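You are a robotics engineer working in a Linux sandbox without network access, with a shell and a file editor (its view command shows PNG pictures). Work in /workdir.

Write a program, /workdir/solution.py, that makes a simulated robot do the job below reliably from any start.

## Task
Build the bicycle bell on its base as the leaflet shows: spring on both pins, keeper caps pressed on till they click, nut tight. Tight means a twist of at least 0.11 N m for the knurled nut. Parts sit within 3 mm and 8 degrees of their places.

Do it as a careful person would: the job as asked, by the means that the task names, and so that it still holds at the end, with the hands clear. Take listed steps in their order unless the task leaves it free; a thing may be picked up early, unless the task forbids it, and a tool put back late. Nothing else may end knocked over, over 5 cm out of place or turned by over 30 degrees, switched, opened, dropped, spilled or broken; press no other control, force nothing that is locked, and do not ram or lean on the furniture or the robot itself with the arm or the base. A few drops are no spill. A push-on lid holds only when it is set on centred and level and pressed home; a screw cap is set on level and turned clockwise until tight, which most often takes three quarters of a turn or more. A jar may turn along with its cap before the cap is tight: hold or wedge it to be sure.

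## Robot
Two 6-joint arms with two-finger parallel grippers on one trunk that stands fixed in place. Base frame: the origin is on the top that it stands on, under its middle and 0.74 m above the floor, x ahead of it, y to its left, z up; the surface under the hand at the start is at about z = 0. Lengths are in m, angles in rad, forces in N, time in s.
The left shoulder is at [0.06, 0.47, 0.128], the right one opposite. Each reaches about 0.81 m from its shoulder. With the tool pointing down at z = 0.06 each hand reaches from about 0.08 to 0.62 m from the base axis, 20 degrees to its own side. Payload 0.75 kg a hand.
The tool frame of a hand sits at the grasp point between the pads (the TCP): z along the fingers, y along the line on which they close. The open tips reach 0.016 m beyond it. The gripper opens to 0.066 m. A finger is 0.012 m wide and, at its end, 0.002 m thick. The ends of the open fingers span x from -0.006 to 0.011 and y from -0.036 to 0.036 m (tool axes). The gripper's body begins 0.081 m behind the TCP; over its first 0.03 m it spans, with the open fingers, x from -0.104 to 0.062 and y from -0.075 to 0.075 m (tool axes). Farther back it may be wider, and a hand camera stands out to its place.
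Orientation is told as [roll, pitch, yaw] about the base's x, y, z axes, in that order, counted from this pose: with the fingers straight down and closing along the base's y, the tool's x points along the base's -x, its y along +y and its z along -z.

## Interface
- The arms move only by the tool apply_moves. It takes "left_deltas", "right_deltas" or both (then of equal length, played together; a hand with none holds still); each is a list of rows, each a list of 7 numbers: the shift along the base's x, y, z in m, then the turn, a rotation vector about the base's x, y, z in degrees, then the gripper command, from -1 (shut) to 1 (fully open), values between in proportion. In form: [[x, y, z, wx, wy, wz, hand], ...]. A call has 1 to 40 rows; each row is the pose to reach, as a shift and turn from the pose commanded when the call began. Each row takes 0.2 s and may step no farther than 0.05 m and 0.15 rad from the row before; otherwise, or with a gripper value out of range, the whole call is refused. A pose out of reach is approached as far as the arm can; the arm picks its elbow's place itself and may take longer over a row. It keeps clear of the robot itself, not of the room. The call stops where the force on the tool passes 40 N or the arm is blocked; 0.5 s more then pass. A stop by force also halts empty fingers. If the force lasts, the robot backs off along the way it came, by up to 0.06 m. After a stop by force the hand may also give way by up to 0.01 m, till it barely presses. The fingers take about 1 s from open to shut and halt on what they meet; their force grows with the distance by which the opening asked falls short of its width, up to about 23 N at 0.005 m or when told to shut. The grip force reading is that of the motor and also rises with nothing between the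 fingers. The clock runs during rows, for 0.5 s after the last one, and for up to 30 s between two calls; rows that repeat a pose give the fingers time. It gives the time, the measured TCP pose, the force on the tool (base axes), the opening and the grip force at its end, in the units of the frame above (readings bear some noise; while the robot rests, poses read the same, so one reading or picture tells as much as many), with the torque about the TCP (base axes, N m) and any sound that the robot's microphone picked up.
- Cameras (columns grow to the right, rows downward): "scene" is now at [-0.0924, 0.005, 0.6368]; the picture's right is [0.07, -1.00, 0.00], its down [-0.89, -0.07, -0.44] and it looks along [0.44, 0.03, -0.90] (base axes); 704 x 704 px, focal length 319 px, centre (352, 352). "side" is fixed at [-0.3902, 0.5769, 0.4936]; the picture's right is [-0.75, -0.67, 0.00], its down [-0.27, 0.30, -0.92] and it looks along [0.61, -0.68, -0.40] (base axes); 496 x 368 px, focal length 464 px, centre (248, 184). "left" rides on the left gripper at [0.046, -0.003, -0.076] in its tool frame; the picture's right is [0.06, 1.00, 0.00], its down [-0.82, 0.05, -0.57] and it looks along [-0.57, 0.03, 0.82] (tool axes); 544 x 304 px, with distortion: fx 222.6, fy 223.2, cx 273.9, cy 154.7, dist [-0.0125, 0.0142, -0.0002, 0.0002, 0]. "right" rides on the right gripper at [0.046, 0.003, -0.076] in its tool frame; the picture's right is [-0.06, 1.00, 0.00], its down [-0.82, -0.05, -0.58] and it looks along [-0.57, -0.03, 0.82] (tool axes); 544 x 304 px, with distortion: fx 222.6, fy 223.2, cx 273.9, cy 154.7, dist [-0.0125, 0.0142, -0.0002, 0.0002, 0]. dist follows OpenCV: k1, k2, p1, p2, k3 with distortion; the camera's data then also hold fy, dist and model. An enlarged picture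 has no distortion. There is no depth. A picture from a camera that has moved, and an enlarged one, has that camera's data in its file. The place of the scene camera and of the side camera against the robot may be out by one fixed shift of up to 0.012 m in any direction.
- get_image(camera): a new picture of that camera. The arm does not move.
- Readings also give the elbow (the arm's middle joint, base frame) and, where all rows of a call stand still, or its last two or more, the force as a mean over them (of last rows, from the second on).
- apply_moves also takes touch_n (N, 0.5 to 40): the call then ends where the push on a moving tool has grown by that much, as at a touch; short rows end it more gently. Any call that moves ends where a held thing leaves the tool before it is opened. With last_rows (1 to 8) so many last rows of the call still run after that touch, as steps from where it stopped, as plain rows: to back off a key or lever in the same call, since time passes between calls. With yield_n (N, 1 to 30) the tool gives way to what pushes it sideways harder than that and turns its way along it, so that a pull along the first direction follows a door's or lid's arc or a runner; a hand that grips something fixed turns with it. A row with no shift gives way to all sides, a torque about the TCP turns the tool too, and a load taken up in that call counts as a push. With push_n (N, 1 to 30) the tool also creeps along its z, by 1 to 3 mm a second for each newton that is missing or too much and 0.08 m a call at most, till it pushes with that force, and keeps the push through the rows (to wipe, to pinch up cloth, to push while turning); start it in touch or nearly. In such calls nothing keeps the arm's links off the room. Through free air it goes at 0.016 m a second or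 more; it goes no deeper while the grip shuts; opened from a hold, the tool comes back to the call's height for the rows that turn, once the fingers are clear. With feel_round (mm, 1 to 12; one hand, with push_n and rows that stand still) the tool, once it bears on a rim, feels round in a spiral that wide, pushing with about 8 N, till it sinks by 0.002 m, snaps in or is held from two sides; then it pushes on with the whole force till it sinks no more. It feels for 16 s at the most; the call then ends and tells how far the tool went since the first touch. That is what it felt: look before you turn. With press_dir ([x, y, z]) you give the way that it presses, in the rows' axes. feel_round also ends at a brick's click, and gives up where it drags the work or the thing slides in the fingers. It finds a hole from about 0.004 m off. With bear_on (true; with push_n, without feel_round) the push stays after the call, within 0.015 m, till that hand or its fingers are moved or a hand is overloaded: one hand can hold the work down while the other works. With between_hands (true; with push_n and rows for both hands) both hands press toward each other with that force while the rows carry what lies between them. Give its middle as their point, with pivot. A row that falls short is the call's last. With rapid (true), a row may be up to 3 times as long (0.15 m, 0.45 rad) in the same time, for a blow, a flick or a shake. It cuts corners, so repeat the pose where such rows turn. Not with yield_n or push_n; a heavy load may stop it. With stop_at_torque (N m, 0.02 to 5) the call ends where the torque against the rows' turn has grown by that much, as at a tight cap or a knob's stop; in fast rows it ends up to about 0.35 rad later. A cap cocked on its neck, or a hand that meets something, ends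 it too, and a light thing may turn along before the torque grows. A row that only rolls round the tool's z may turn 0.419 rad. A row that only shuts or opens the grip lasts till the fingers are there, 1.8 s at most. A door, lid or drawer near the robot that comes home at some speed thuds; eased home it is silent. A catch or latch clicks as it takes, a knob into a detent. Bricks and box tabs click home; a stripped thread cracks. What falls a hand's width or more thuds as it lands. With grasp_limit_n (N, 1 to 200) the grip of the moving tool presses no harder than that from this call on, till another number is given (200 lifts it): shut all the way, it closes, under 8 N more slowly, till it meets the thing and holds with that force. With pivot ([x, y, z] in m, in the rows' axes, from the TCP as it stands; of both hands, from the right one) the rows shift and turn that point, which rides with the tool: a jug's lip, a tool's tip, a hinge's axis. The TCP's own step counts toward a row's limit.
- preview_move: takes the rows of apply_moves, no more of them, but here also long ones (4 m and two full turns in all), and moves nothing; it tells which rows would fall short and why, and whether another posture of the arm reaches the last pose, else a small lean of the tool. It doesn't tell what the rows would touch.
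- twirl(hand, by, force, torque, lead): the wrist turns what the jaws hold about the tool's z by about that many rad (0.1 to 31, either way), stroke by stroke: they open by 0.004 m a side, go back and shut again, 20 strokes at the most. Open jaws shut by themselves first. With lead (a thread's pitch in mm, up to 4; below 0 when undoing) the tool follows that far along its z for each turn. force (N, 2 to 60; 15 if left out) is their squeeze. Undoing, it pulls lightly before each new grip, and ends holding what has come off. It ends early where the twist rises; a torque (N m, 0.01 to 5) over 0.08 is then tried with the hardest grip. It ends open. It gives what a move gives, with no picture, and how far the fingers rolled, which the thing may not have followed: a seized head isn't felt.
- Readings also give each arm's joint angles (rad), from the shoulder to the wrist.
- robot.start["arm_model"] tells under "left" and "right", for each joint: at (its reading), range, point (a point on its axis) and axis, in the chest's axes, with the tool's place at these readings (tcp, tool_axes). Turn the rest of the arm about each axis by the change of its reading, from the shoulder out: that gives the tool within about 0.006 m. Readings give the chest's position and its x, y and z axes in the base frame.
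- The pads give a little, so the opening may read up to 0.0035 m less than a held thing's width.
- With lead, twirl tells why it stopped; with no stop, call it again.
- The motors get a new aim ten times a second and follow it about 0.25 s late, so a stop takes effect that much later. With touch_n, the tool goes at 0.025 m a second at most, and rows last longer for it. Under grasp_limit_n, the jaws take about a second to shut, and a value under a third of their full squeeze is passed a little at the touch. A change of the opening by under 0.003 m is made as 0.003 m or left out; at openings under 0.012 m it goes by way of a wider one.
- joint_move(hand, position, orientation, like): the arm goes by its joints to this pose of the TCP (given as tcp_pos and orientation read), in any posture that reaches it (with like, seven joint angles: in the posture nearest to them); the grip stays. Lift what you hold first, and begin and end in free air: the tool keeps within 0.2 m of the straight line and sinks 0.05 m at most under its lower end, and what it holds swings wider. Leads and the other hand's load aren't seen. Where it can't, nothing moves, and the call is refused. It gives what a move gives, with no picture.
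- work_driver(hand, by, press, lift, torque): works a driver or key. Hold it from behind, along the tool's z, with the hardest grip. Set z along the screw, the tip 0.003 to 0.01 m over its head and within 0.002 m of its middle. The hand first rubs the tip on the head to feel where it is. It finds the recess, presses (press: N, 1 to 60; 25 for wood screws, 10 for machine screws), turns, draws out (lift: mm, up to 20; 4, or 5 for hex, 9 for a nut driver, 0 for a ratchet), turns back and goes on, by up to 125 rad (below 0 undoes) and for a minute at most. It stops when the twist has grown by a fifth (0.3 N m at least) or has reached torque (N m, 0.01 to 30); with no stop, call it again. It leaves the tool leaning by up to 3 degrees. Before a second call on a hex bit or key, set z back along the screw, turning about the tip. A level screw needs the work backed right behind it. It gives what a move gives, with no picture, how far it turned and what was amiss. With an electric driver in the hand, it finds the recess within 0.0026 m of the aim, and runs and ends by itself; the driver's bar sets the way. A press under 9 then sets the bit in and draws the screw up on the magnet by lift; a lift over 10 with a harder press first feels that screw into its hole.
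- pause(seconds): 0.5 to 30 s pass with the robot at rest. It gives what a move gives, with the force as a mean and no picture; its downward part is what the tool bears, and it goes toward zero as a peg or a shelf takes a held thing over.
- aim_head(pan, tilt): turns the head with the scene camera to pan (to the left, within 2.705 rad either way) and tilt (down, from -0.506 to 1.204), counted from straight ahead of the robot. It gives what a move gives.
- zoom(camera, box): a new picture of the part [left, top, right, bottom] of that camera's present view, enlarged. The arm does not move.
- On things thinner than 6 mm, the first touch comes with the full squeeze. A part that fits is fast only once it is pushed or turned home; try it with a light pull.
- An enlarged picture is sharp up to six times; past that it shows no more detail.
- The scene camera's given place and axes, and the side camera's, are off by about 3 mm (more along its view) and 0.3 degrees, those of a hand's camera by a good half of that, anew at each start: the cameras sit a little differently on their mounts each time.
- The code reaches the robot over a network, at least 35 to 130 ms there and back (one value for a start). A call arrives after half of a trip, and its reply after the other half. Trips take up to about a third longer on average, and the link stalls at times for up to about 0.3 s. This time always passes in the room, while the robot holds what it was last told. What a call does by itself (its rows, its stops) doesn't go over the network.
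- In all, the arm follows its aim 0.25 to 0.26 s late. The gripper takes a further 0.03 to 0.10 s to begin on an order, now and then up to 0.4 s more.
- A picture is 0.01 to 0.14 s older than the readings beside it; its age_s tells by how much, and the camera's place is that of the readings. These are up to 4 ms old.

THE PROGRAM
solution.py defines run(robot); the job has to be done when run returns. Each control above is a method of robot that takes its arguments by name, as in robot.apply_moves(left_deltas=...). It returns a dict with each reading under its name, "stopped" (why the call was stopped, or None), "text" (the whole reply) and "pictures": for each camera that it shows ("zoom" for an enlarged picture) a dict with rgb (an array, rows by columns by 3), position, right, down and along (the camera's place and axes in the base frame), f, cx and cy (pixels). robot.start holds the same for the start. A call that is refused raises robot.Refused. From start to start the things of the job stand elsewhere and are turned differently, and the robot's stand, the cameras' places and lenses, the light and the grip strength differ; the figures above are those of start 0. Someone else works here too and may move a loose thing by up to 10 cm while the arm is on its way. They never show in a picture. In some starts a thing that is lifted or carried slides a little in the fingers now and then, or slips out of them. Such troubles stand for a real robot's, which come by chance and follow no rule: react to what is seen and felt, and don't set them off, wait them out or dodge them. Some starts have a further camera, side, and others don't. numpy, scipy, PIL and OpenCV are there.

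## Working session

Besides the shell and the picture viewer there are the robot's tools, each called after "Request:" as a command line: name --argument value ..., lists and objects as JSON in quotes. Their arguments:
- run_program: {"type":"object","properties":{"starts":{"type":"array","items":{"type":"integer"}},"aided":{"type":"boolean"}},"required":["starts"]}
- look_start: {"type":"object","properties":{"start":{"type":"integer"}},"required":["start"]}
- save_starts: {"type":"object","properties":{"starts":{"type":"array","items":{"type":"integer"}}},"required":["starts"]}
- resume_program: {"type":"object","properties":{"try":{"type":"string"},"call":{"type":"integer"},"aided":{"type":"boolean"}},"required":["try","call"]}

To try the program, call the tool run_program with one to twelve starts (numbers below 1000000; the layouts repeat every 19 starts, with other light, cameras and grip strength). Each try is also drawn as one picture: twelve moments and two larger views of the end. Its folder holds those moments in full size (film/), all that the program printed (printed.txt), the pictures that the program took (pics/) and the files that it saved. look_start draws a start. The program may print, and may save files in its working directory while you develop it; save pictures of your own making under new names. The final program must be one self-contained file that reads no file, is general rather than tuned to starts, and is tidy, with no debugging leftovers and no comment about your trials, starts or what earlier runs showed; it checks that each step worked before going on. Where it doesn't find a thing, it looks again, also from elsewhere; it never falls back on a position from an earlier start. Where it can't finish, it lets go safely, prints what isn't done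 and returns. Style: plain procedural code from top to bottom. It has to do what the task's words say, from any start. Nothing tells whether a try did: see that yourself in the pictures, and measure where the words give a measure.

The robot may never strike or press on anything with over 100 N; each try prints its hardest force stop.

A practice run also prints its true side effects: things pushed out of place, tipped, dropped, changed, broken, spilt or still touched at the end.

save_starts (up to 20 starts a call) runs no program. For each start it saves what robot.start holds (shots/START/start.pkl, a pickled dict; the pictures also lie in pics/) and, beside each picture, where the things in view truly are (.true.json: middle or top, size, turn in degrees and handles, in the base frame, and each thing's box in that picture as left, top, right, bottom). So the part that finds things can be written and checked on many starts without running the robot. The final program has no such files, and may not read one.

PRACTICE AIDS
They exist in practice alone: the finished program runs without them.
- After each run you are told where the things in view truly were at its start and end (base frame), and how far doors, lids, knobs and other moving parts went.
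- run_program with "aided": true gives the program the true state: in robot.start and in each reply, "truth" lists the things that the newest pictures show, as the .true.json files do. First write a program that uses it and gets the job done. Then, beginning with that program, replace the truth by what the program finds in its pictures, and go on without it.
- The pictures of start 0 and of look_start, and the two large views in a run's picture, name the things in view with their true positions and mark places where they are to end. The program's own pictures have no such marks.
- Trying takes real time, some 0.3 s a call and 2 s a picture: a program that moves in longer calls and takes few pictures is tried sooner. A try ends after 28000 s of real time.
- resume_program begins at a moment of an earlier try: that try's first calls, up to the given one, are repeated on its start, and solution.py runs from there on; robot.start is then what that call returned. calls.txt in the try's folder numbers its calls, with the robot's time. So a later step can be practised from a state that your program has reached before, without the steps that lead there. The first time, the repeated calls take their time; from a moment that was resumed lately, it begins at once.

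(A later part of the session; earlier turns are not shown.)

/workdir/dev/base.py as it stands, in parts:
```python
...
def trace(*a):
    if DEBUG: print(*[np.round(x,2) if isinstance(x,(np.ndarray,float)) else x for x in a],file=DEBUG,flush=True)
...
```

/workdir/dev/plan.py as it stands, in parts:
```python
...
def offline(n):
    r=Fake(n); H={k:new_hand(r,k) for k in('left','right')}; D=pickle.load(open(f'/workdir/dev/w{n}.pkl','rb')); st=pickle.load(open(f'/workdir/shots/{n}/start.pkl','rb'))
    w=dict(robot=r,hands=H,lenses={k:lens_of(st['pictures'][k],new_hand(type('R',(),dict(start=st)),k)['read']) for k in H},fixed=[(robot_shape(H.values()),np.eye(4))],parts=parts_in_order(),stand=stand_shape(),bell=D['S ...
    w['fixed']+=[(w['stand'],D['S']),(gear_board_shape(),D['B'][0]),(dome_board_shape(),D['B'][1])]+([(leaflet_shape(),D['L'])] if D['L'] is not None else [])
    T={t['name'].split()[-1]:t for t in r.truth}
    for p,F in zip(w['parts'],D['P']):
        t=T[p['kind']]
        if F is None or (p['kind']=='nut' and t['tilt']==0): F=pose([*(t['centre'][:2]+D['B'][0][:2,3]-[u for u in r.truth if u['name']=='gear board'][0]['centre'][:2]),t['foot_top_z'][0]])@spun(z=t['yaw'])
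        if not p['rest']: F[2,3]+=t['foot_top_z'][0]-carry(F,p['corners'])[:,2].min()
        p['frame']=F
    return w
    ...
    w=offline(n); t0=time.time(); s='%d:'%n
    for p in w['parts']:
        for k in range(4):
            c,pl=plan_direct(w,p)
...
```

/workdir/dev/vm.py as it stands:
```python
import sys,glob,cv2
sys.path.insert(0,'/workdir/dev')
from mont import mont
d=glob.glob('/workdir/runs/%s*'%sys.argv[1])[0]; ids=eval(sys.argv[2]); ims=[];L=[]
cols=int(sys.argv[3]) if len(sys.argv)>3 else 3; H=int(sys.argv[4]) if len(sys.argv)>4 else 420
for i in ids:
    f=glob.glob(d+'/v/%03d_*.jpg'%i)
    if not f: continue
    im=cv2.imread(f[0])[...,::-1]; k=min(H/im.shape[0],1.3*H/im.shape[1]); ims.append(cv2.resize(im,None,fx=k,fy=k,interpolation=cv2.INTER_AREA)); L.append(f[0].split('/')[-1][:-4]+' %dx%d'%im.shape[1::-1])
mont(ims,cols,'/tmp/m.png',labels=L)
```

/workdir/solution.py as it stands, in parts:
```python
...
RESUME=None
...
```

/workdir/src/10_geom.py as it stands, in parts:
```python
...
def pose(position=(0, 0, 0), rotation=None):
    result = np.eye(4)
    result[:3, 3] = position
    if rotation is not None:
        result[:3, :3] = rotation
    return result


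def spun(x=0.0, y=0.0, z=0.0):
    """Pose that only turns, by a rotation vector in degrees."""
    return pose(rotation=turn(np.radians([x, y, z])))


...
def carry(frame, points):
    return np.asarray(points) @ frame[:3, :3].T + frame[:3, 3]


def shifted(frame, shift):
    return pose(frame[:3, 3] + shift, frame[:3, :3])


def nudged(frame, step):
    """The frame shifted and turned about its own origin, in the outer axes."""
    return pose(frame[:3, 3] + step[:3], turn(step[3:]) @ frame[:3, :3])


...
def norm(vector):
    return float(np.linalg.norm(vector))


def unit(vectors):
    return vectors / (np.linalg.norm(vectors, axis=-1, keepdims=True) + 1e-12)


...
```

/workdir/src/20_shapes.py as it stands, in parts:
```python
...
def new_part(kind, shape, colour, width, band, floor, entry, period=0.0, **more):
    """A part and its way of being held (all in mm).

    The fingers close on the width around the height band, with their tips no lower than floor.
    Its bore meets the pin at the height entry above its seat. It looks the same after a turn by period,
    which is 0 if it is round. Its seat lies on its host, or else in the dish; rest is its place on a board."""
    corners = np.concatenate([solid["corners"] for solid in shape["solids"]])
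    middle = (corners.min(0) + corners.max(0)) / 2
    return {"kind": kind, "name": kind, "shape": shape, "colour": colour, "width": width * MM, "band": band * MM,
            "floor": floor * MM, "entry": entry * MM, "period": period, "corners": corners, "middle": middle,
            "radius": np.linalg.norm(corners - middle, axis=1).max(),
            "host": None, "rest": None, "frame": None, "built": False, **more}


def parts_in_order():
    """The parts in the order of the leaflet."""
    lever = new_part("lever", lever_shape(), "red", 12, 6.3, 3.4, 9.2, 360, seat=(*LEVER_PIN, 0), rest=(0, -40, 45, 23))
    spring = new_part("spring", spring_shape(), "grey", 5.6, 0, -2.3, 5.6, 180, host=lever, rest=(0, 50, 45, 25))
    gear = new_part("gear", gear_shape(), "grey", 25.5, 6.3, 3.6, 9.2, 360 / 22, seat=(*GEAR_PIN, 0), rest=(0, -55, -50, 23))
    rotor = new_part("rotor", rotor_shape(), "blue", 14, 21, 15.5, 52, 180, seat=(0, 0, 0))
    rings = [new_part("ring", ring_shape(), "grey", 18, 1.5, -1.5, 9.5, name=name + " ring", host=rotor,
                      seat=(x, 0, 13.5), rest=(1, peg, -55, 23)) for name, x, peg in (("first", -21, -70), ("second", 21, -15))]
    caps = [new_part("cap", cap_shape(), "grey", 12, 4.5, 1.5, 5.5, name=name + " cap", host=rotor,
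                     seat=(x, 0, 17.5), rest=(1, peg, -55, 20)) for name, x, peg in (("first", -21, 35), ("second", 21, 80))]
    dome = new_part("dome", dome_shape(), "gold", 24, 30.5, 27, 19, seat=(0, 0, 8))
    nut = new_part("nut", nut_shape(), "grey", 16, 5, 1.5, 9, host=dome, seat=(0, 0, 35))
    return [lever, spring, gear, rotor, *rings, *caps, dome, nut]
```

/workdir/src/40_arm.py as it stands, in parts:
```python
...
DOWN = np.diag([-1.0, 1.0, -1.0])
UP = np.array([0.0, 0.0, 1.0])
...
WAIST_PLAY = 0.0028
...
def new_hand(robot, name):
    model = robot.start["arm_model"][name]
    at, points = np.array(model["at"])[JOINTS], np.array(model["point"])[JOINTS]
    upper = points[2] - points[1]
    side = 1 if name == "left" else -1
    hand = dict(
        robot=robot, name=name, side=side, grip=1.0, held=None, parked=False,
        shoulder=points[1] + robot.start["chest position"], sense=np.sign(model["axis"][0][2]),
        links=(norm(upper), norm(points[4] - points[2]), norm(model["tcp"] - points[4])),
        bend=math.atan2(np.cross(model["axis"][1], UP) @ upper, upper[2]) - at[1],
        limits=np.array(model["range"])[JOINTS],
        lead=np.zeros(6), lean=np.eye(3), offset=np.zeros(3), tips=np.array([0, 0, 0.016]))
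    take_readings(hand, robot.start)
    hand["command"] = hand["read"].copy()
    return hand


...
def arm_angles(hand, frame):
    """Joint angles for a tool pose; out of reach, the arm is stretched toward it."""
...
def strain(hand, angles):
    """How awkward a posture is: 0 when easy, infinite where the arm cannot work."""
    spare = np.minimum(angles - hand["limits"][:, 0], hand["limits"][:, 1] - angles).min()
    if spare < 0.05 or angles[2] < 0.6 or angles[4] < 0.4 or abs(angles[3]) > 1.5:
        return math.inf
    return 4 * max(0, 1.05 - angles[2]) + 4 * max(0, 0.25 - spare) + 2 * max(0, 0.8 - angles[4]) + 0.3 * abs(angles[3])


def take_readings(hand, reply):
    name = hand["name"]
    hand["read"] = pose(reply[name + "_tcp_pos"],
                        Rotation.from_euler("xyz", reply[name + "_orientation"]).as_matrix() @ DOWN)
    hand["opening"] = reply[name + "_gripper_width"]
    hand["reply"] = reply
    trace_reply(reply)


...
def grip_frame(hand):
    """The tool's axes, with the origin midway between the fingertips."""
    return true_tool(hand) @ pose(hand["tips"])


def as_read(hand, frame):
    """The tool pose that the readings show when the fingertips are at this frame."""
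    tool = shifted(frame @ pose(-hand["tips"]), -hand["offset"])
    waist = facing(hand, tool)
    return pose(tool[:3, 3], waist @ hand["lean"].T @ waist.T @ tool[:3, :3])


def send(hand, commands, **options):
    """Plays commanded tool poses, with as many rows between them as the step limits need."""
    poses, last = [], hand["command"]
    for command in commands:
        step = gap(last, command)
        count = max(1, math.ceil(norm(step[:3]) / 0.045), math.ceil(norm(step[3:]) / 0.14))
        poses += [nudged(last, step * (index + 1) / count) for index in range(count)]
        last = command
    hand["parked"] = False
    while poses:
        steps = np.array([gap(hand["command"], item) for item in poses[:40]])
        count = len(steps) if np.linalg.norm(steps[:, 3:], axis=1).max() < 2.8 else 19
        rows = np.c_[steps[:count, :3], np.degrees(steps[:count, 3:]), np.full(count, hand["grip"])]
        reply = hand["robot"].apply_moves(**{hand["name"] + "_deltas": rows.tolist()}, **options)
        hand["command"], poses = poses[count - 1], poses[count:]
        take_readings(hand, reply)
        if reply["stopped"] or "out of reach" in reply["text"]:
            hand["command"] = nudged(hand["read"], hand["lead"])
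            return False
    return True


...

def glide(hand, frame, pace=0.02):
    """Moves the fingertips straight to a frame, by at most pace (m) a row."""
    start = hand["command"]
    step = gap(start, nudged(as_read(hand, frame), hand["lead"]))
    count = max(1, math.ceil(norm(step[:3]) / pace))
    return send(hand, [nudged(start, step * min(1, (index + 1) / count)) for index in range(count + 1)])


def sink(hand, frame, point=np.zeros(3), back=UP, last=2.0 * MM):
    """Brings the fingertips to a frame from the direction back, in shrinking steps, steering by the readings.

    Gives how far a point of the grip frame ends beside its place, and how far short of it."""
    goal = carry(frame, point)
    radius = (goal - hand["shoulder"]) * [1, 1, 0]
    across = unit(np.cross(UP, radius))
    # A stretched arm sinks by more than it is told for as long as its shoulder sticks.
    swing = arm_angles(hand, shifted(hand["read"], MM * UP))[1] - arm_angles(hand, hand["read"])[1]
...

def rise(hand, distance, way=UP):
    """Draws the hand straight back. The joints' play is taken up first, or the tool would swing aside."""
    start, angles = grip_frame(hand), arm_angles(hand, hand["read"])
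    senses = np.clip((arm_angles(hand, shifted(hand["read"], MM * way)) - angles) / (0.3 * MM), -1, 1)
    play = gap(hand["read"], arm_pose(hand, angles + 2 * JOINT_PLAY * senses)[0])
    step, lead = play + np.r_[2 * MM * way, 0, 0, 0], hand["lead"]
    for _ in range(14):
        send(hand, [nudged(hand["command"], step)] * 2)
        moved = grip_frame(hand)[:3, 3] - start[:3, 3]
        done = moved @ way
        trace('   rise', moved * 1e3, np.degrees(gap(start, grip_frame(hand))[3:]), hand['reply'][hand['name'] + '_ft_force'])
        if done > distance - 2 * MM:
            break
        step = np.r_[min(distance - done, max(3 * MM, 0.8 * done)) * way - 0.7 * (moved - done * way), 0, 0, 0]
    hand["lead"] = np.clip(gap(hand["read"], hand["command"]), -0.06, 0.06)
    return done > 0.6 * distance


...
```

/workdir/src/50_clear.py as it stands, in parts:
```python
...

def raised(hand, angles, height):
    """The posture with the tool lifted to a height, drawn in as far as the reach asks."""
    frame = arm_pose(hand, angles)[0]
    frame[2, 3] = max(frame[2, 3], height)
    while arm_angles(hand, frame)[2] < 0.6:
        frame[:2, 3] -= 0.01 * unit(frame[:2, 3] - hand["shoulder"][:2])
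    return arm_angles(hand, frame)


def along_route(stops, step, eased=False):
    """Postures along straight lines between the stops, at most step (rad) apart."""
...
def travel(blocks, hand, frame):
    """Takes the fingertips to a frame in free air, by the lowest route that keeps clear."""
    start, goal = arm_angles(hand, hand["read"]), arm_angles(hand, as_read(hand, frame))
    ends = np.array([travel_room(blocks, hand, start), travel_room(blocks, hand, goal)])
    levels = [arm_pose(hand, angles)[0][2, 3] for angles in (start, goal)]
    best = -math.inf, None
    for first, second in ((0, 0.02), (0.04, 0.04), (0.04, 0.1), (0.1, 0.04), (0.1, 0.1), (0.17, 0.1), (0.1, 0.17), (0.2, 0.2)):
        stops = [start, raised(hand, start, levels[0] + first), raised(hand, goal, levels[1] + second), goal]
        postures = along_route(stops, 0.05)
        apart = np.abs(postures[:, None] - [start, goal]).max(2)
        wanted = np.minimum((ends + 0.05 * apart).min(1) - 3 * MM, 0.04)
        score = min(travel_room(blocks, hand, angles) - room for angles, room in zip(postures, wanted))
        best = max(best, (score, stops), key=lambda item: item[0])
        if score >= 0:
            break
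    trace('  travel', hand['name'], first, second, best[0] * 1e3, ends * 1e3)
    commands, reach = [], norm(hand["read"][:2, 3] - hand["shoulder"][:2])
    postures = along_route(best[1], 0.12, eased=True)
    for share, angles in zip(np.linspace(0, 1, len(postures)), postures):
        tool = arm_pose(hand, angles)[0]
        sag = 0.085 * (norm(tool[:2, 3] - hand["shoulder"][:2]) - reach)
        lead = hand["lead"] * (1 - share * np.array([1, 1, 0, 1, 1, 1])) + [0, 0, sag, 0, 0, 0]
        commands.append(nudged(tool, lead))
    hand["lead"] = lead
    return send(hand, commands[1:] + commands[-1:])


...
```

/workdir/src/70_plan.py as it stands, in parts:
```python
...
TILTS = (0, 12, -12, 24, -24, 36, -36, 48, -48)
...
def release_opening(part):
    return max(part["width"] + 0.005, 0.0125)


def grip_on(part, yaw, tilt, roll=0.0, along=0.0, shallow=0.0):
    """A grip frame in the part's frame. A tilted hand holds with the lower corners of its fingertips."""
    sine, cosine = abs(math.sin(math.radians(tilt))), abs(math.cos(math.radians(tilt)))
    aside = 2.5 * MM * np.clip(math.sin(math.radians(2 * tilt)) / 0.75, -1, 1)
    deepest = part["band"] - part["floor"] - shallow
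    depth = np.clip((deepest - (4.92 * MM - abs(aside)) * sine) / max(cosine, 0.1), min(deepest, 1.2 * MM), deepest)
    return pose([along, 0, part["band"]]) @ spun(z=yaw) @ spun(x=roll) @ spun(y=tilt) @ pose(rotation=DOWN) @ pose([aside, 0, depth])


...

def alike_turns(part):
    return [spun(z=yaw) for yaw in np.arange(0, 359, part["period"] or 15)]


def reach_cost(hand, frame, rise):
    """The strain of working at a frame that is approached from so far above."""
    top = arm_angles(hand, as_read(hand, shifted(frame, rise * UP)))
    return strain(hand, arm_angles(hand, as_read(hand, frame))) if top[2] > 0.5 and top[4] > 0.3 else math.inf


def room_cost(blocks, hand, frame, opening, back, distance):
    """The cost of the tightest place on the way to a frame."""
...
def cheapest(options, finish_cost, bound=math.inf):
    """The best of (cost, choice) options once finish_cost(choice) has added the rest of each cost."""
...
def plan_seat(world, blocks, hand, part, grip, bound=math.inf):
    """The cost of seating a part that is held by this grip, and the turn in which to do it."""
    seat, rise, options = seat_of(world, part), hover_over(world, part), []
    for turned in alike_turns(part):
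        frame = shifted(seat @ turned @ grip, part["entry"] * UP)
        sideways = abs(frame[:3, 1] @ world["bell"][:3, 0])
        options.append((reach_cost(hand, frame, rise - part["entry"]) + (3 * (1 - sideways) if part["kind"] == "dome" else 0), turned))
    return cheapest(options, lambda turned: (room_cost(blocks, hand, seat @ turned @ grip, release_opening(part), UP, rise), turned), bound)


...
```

View /tmp/m1.png

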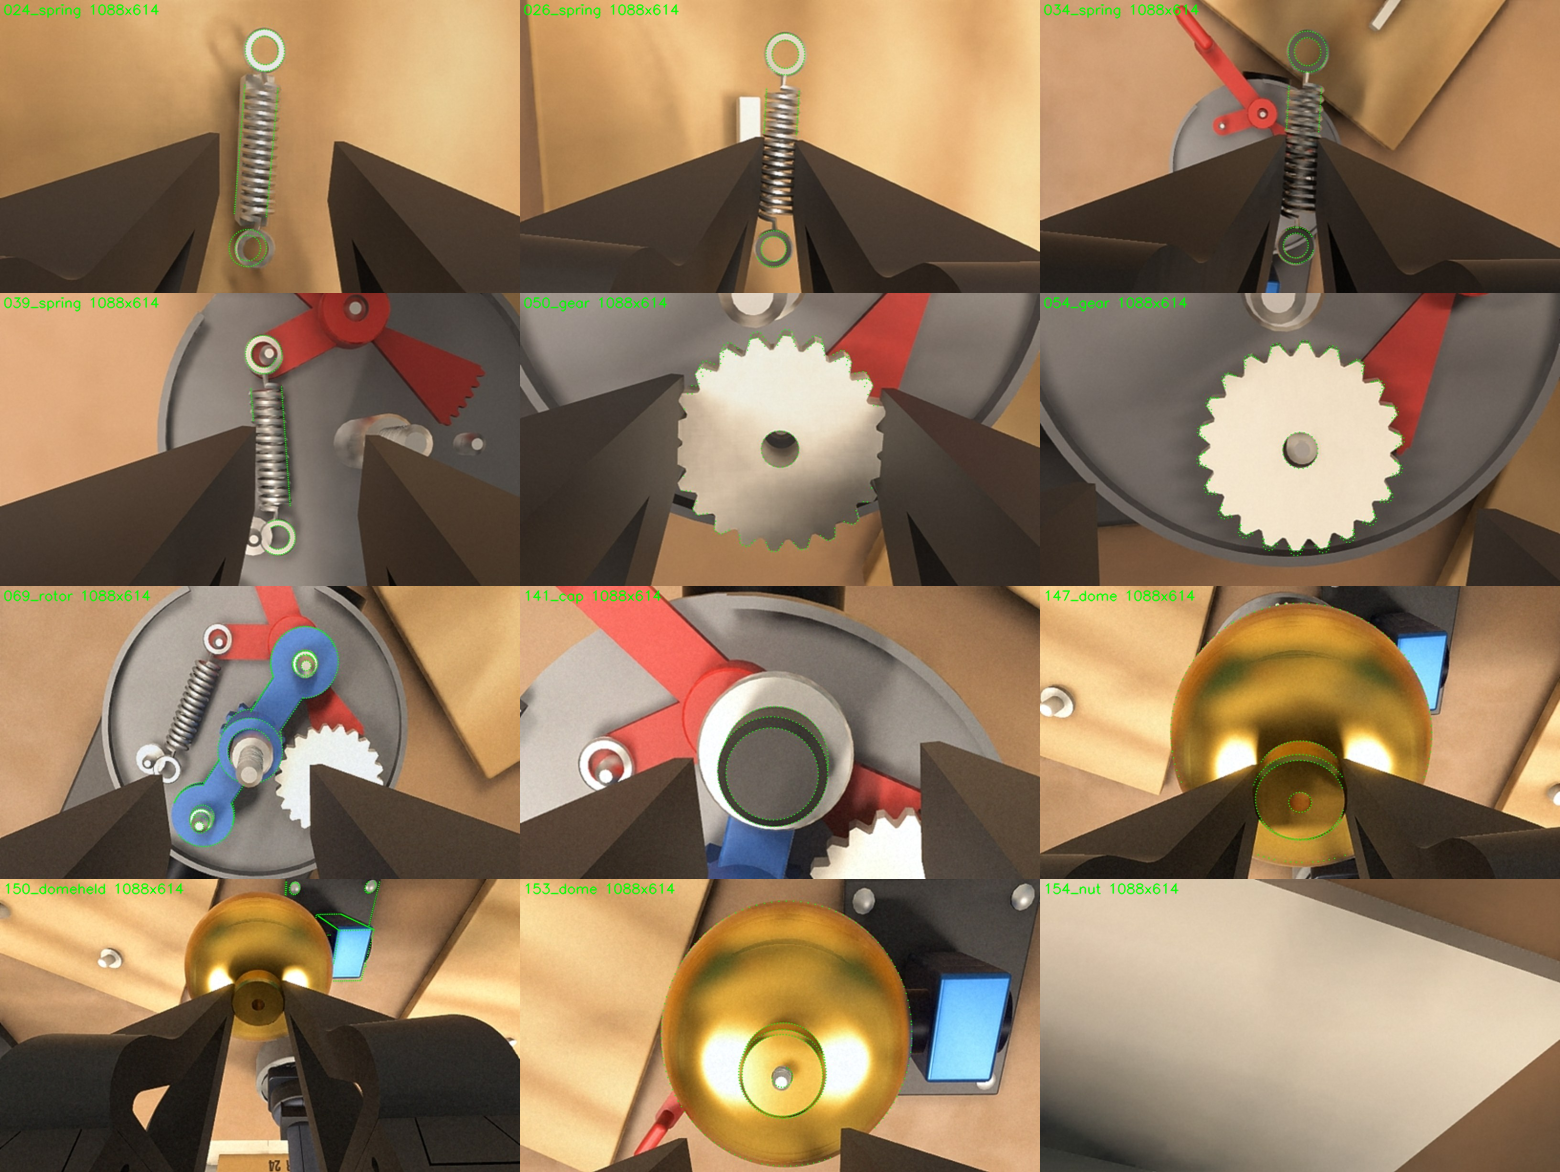

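View /tmp/m.png

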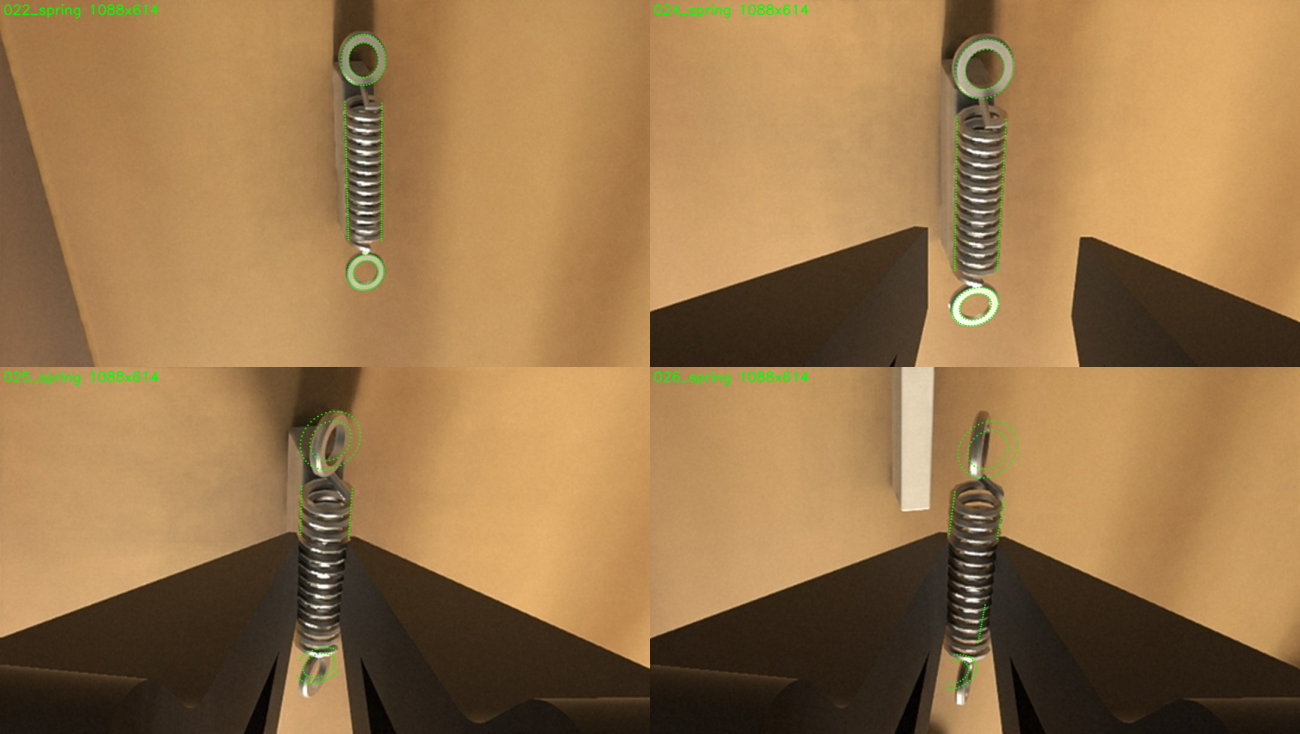

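```bash
cd /workdir; grep "seek" runs/016_start18/dbg.txt; grep -A14 "v53 dish\|v51 dish" runs/016_start18/dbg.txt | head -30; grep -B3 -A22 "domeheld" runs/016_start18/dbg.txt; python - <<'EOF'
import pickle,numpy as np
s=pickle.load(open('/workdir/shots/18/start.pkl','rb')); print(np.array(s['arm_model']['left']['range']))
EOF
```

```text
  seek rotor scene [137.97 -72.14  10.  ] 0.7 0.63
  seek rotor scene [128.14 -78.02  10.  ] 0.18 0.61
  seek dome scene [ 240.08 -109.97   10.  ] 2.16 0.55
  seek dome scene [ 240.4  -112.58   10.  ] 1.98 0.56
  seek dome scene [ 531.55 -479.77   10.  ] 0.65 0.1
  seek nut scene [-56.51 214.61  10.  ] 0.85 0.02
  seek nut scene [525.59 266.13  10.  ] 1.04 0.57
  seek nut scene [-54.3  219.44  10.  ] 3.52 0.02
  seek nut scene [523.71 265.83  10.  ] 1.07 0.34
  seek nut scene [-52.01 198.68  10.  ] 0.22 0.02
  seek nut scene [131.67 128.71  10.  ] 0.2 0.09
  seek nut scene [126.3  121.57  10.  ] 0.15 0.09
  seek nut scene [ 154.7  -345.38   10.  ] 2.2 0.5
  seek nut scene [  27.35 -128.71   10.  ] 0.48 0.38
  [v51 dish]
  dish 0.76 [ 0.02 -0.06  0.35 -0.    0.04 -0.12]
  hand [-9.26 -4.24  3.18] [-2.95 -1.81  1.25]
  at [ 0.06 -0.07 11.32 -0.17  0.07  0.31]
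   sink 3.9 [ 0.05 -0.23 -7.52] [ 0.17 -0.07 -0.31]
   sink 2.6 [ 0.05 -0.03 -4.72] [ 0.17 -0.07 -0.31]
   sink 2.5 [ 0.14  0.13 -2.02] [ 0.05 -0.05 -0.29]
   sink 2.0 [ 0.16  0.12 -0.42] [ 0.05 -0.11 -0.23]
  seated [-0.15 -0.13  0.73 -0.05  0.11  0.23]
  open [ 0.7  -0.09 -2.12]
   rise [ 0.41 -2.59  2.6 ] [-0.47 -0.07 -0.31] [-0.3, 1.8, -3.6]
   rise [ 0.34 -2.36  5.59] [-0.71 -0.15 -0.26] [2.3, -3.8, -3.3]
   rise [-0.62 -0.08  9.01] [-0.46  0.04 -0.43] [0.3, -1.1, -4.2]
   rise [-1.11  0.85 15.91] [-0.41  0.03 -0.55] [-0.7, 0.3, -3.5]
   rise [-1.11  0.33 28.61] [-0.4   0.04 -0.32] [-0.8, 1.0, -3.4]
--
  [v53 dish]
  dish 0.74 [-0.04 -0.01 -0.05  0.04  0.12  0.07]
  hand [-9.23 -3.83  3.77] [-3.09 -1.75  0.76]
  [v54 gear]
  part gear 0.49 [ 0.76 -0.22  3.47 -0.94 -7.41  0.07]
  result [ 0.6  -0.35  4.19 -1.01 -7.3   0.29]
#### checkpoint 239 rotor t=182
== plan rotor 0.27 right [  15.69    4.2  -149.29]
  travel left 0 0.02 3.0 [ 21.69 129.99]
  travel right 0 0.02 0.43 [118.23  20.78]
  [v55 rotor]
  part rotor 0.74 [-3.07 -0.02 -1.97  0.32 -0.48 -1.89]
   sink 10.4 [  1.31   0.09 -20.3 ] [-0.01 -0.07 -0.43]
   sink 7.1 [ -1.23  -0.86 -12.53] [-0.23  0.04 -0.24]
   sink 1.2 [ 0.01 -0.67 -4.16] [-0.27 -0.08 -0.19]
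   sink 1.2 [ 0.05 -0.28 -2.25] [-0.15 -0.13 -0.18]
   sink 1.3 [-0.15  0.2  -0.25] [-0.03 -0.13 -0.18]
  [v150 domeheld]
   sink 6.9 [ -0.74  -0.18 -15.06] [-0.16 -0.02 -0.07]
   sink 5.0 [-0.64  0.15 -9.66] [-0.11 -0.01  0.04]
   sink 3.2 [-0.44  0.71 -5.96] [-0.16 -0.01  0.04]
   sink 2.4 [-0.68  1.11 -3.16] [-0.16  0.04  0.04]
   sink 3.0 [-0.18  0.62 -1.76] [-0.28  0.04  0.04]
   sink 1.7 [-0.28  0.24 -1.57] [-0.4   0.04  0.04]
   sink 1.5 [-0.28  0.1  -1.57] [-0.45  0.03 -0.02]
   sink 1.5 [-0.47 -0.08 -1.57] [-0.56  0.02 -0.08]
   sink 1.5 [-0.55 -0.25 -1.58] [-0.8   0.13 -0.02]
   sink 1.5 [-0.45 -0.3  -1.58] [-0.86  0.13  0.03]
   sink 1.5 [-0.52 -0.49 -1.7 ] [-1.26  0.23  0.03]
   sink 1.6 [-0.52 -0.48 -1.71] [-1.38  0.23  0.03]
   sink 1.6 [-0.56 -0.65 -1.72] [-1.61  0.28  0.02]
  seated [ 0.43 -0.06  2.02  1.61 -0.28 -0.02]
  open [-1.55  0.22 -0.3 ]
   rise [-0.8   0.45  6.81] [ 0.18  0.   -0.06] [0.0, -2.8, -4.4]
   rise [-1.2   0.55 11.61] [ 0.19  0.   -0.05] [-0.7, -2.6, -4.5]
   rise [-1.1  -0.06 19.7 ] [0.12 0.   0.06] [-0.8, -3.3, -4.9]
   rise [ 0.31  0.71 41.13] [ 0.67 -0.07  0.3 ] [-0.5, -3.6, -3.0]
   rise [ 0.52 -0.24 63.86] [ 1.19 -0.11  0.19] [-3.0, -8.7, -5.3]
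  [v151 stand]
  stand 0.26 [ 2.76 -0.1  -2.76 -0.94  0.72 -0.32]
[[-3.05433  3.05433]
 [-1.81514  1.22173]
 [ 0.       0.     ]
 [ 0.03491  3.10669]
 [-3.05433  3.05433]
 [-1.8326   2.19911]
 [-3.05433  3.05433]]
```

```bash
cd /workdir
python - <<'EOF'
s=open('src/40_arm.py').read()
i=s.index('def sink('); j=s.index('def rise(')
s=s[:i]+'''def sink(hand, frame, point=np.zeros(3), back=UP, last=2.0 * MM, guided=False):
    """Brings the fingertips to a frame from the direction back, in shrinking steps, steering by the readings.

    Where a pin guides the hand, it does not steer. Gives how far short a point of the grip frame ends."""
    goal = carry(frame, point)
    radius = (goal - hand["shoulder"]) * [1, 1, 0]
    across = unit(np.cross(UP, radius))
    # A stretched arm sinks by more than it is told for as long as its shoulder sticks.
    swing = arm_angles(hand, shifted(hand["read"], MM * UP))[1] - arm_angles(hand, hand["read"])[1]
    excess = float(np.clip(1 + norm(radius) * swing / MM, 1, 3))
    level, step, behind = None, 0.0, 0.0
    for _ in range(30):
        here = grip_frame(hand)
        miss, askew = goal - carry(here, point), gap(here, frame)[3:]
        height = -miss @ back
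        miss = miss + height * back
        behind = 0.0 if level is None else max(0.0, behind + 0.8 * step - (level - height))
        if height < 0.4 * last or behind > (4 * MM if guided else 0.018):
            break
        step = (height if height < 1.4 * last else max(last, min(0.35 * height, 6 * MM if guided else 1))) / excess
        gain = 0.0 if guided else 1.0 if level is None and height > 0.016 else 0.7 if height > 8 * MM else 0.5
        askew = askew * gain * (height > 8 * MM and norm(askew) > 0.006)
        play = across * WAIST_PLAY * norm(radius) * np.clip(miss @ across / (0.8 * MM), -1, 1) * (not guided)
        shift = gain * miss - step * back + play - hand["play"] - np.cross(askew, here[:3, :3] @ (hand["tips"] + point))
        hand["play"], level = play, height
        trace_before = hand['read'][:3, 3].copy()
        if not send(hand, [nudged(hand["command"], np.r_[shift, askew])] * (2 if norm(shift) > 4 * MM else 1)):
            break
        hand["lead"] = np.clip(gap(hand["read"], shifted(hand["command"], -play)), -0.06, 0.06)
        trace('   sink %.1f' % (step * 1e3), np.array([unit(radius), across, UP]) @ (goal - carry(grip_frame(hand), point)) * 1e3, np.degrees(gap(grip_frame(hand), frame)[3:]), 'W %.2f %.2f %.2f %.3f' % ((hand['command'][:3, 3] - trace_before) @ across * 1e3, (hand['read'][:3, 3] - trace_before) @ across * 1e3, shift @ across * 1e3, norm(radius)))
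    if behind > 2 * MM:
        send(hand, [shifted(hand["command"], behind * back)])
    return (carry(grip_frame(hand), point) - goal) @ back


'''+s[j:]
s=s.replace('''        lead=np.zeros(6), lean''','''        lead=np.zeros(6), play=np.zeros(3), clicked=False, lean''')
s=s.replace('''    hand["reply"] = reply
''','''    hand["reply"] = reply
    hand["clicked"] |= any("heard" in line and ("snap" in line or "click" in line) for line in reply["text"].splitlines())
''')
s=s.replace('''            hand["command"] = nudged(hand["read"], hand["lead"])
            return False''','''            rebase(hand)
            return False''')
s=s.replace('''def send(hand''','''def rebase(hand):
    """Guesses the command anew after a call that has changed it by itself."""
    hand["command"], hand["play"] = nudged(hand["read"], hand["lead"]), np.zeros(3)


def send(hand''')
s=s.replace('''    hand["command"] = nudged(hand["read"], hand["lead"])
    trace('   press''','''    rebase(hand)
    trace('   press''')
i=s.index('def glide('); j=s.index('def sink(')
s=s[:i]+s[j:]
s=s.replace('''    step, lead = play + np.r_[2 * MM * way, 0, 0, 0], hand["lead"]
''','''    step = share * play + np.r_[2 * MM * way, 0, 0, 0]
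''').replace("def rise(hand, distance, way=UP):","def rise(hand, distance, way=UP, share=1.0):")
s=s.replace('''    hand["lead"] = np.clip(gap(hand["read"], hand["command"]), -0.06, 0.06)
    return done''','''    hand["lead"], hand["play"] = np.clip(gap(hand["read"], hand["command"]), -0.06, 0.06), np.zeros(3)
    return done''')
open('src/40_arm.py','w').write(s)

s=open('src/50_clear.py').read()
s=s.replace('''    return arm_angles(hand, frame)


def along''','''    return within_limits(hand, arm_angles(hand, frame))


def along''')
s=s.replace('''def raised(''','''def within_limits(hand, angles):
    return np.clip(angles, hand["limits"][:, 0] + 0.07, hand["limits"][:, 1] - 0.07)


def raised(''')
s=s.replace('''arm_angles(hand, hand["read"]), arm_angles(hand, as_read(hand, frame))
''','''arm_angles(hand, hand["read"]), within_limits(hand, arm_angles(hand, as_read(hand, frame)))
''')
s=s.replace('''    hand["lead"] = lead
''','''    hand["lead"], hand["play"] = lead, np.zeros(3)
''')
open('src/50_clear.py','w').write(s)

s=open('src/20_shapes.py').read()
s=s.replace('''"grey", 5.6, 0, -2.3, 5.6, 180, host=lever, rest=(0, 50, 45, 25))''','''"grey", 39.8, 0, -1.8, 5.4, 180, host=lever, rest=(0, 50, 45, 25),
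                      drop=2.6 * MM, squeeze=6)''')
s=s.replace('''"host": None, "rest": None,''','''"host": None, "rest": None, "drop": 0.4 * MM, "squeeze": 200,''')
s=s.replace('''24, 30.5, 27, 19, seat=(0, 0, 8))''','''24, 30.5, 27, 17, seat=(0, 0, 10))''')
s=s.replace('''16, 5, 1.5, 9, host=dome''','''16, 5, 1.5, 7, host=dome''')
open('src/20_shapes.py','w').write(s)

s=open('src/70_plan.py').read()
i=s.index('def grip_on('); j=s.index('def alike_turns')
s=s[:i]+'''def grip_on(part, yaw, tilt, offset=0.0, shallow=0.0):
    """A grip frame in the part's frame. A tilted hand holds with the lower corners of its fingertips."""
    sine, cosine = abs(math.sin(math.radians(tilt))), abs(math.cos(math.radians(tilt)))
    aside = offset + 2.5 * MM * np.clip(math.sin(math.radians(2 * tilt)) / 0.75, -1, 1)
    deepest = part["band"] - part["floor"] - shallow
    depth = np.clip((deepest - (4.92 * MM - abs(aside)) * sine) / max(cosine, 0.1), min(deepest, 1.2 * MM), deepest)
    return pose([0, 0, part["band"]]) @ spun(z=yaw) @ spun(y=tilt) @ pose(rotation=DOWN) @ pose([aside, 0, depth])


def grips_for(part, tilts=TILTS):
    """The ways of holding a part, each with its cost, its yaw and its tilt.

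    The spring is held by its ends, since it would roll between fingers that close on its coil."""
    yaws = [90] if part["kind"] == "spring" else np.arange(0, max(1, part["period"] - 2), 15)
    depths = (0, 2.2 * MM) if part["kind"] == "ring" else (0,)
    return [((tilt / 35) ** 2 + 300 * shallow, yaw, tilt, grip_on(part, yaw, tilt, 0.0, shallow))
            for tilt in tilts for yaw in yaws for shallow in depths]


'''+s[j:]
s=s.replace('''    return strain(hand, arm_angles(hand, as_read(hand, frame))) if top[2] > 0.5 and top[4] > 0.3 else math.inf''','''    if top[2] < 0.5 or top[4] < 0.3 or not np.allclose(top, within_limits(hand, top)):
        return math.inf
    return strain(hand, arm_angles(hand, as_read(hand, frame)))''')
s=s.replace('''    return cheapest(options, lambda turned: (room_cost(blocks, hand, seat @ turned @ grip, release_opening(part), UP, rise), turned), bound)''','''    seat = shifted(seat, (part["drop"] - MM) * UP)
    return cheapest(options, lambda turned: (room_cost(blocks, hand, seat @ turned @ grip, release_opening(part), UP, rise), turned), bound)''')
open('src/70_plan.py','w').write(s)
EOF
sed -i "s/t=T\[p\['kind'\]\]/t=T.get(p['kind'])/" dev/plan.py
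python - <<'EOF'
s=open('/workdir/dev/plan.py').read()
s=s.replace("for p in w['parts']:\n        for k in range(4):","for p in w['parts']:\n        for k in range(4 if len(sys.argv)<3 or p['kind'] in sys.argv[2] else 0):")
open('/workdir/dev/plan.py','w').write(s)
EOF
python dev/plan.py "range(19)" spring
```

```text
0: spL12(0.6) riL-24(1.1) riR12(0.6) 2s
1: spL12(0.6) riR-24(1.2) riR12(0.6) 3s
2: spL12(0.5) riL-24(1.2) riR-24(1.1) 3s
3: spL12(0.6) riR-12(0.6) riR0(0.3) 2s
4: spR24(1.4) riR0(0.3) riR0(0.3) 1s
5: spL-24(1.7) riR-12(0.6) riR0(0.3) 2s
6: spL12(0.6) riR-24(1.1) riR12(0.6) 2s
7: spring-FAIL riL-12(0.6) riR-12(0.6) 2s
8: spR12(0.6) riL-12(0.6) riL0(0.3) 2s
9: spR12(1.3) riR0(0.3) riR0(0.3) 2s
10: spL12(1.1) riR-12(1.1) riR12(0.6) 2s
11: spL24(1.4) riL-12(1.1) riR-24(1.1) 2s
12: spL0(0.9) riR12(0.6) riR0(0.3) 2s
13: spL12(0.6) riR-12(0.6) riR0(0.3) 2s
14: spL12(1.1) riR12(0.6) riR0(0.3) 2s
15: spL12(0.6) riL-24(1.1) riR24(1.1) 2s
16: spL12(0.6) riR0(0.3) riR0(0.3) 2s
17: spL12(0.6) riL0(0.5) riL-12(0.9) 2s
18: spL12(0.6) riR-12(0.6) riR0(0.3) 2s
```

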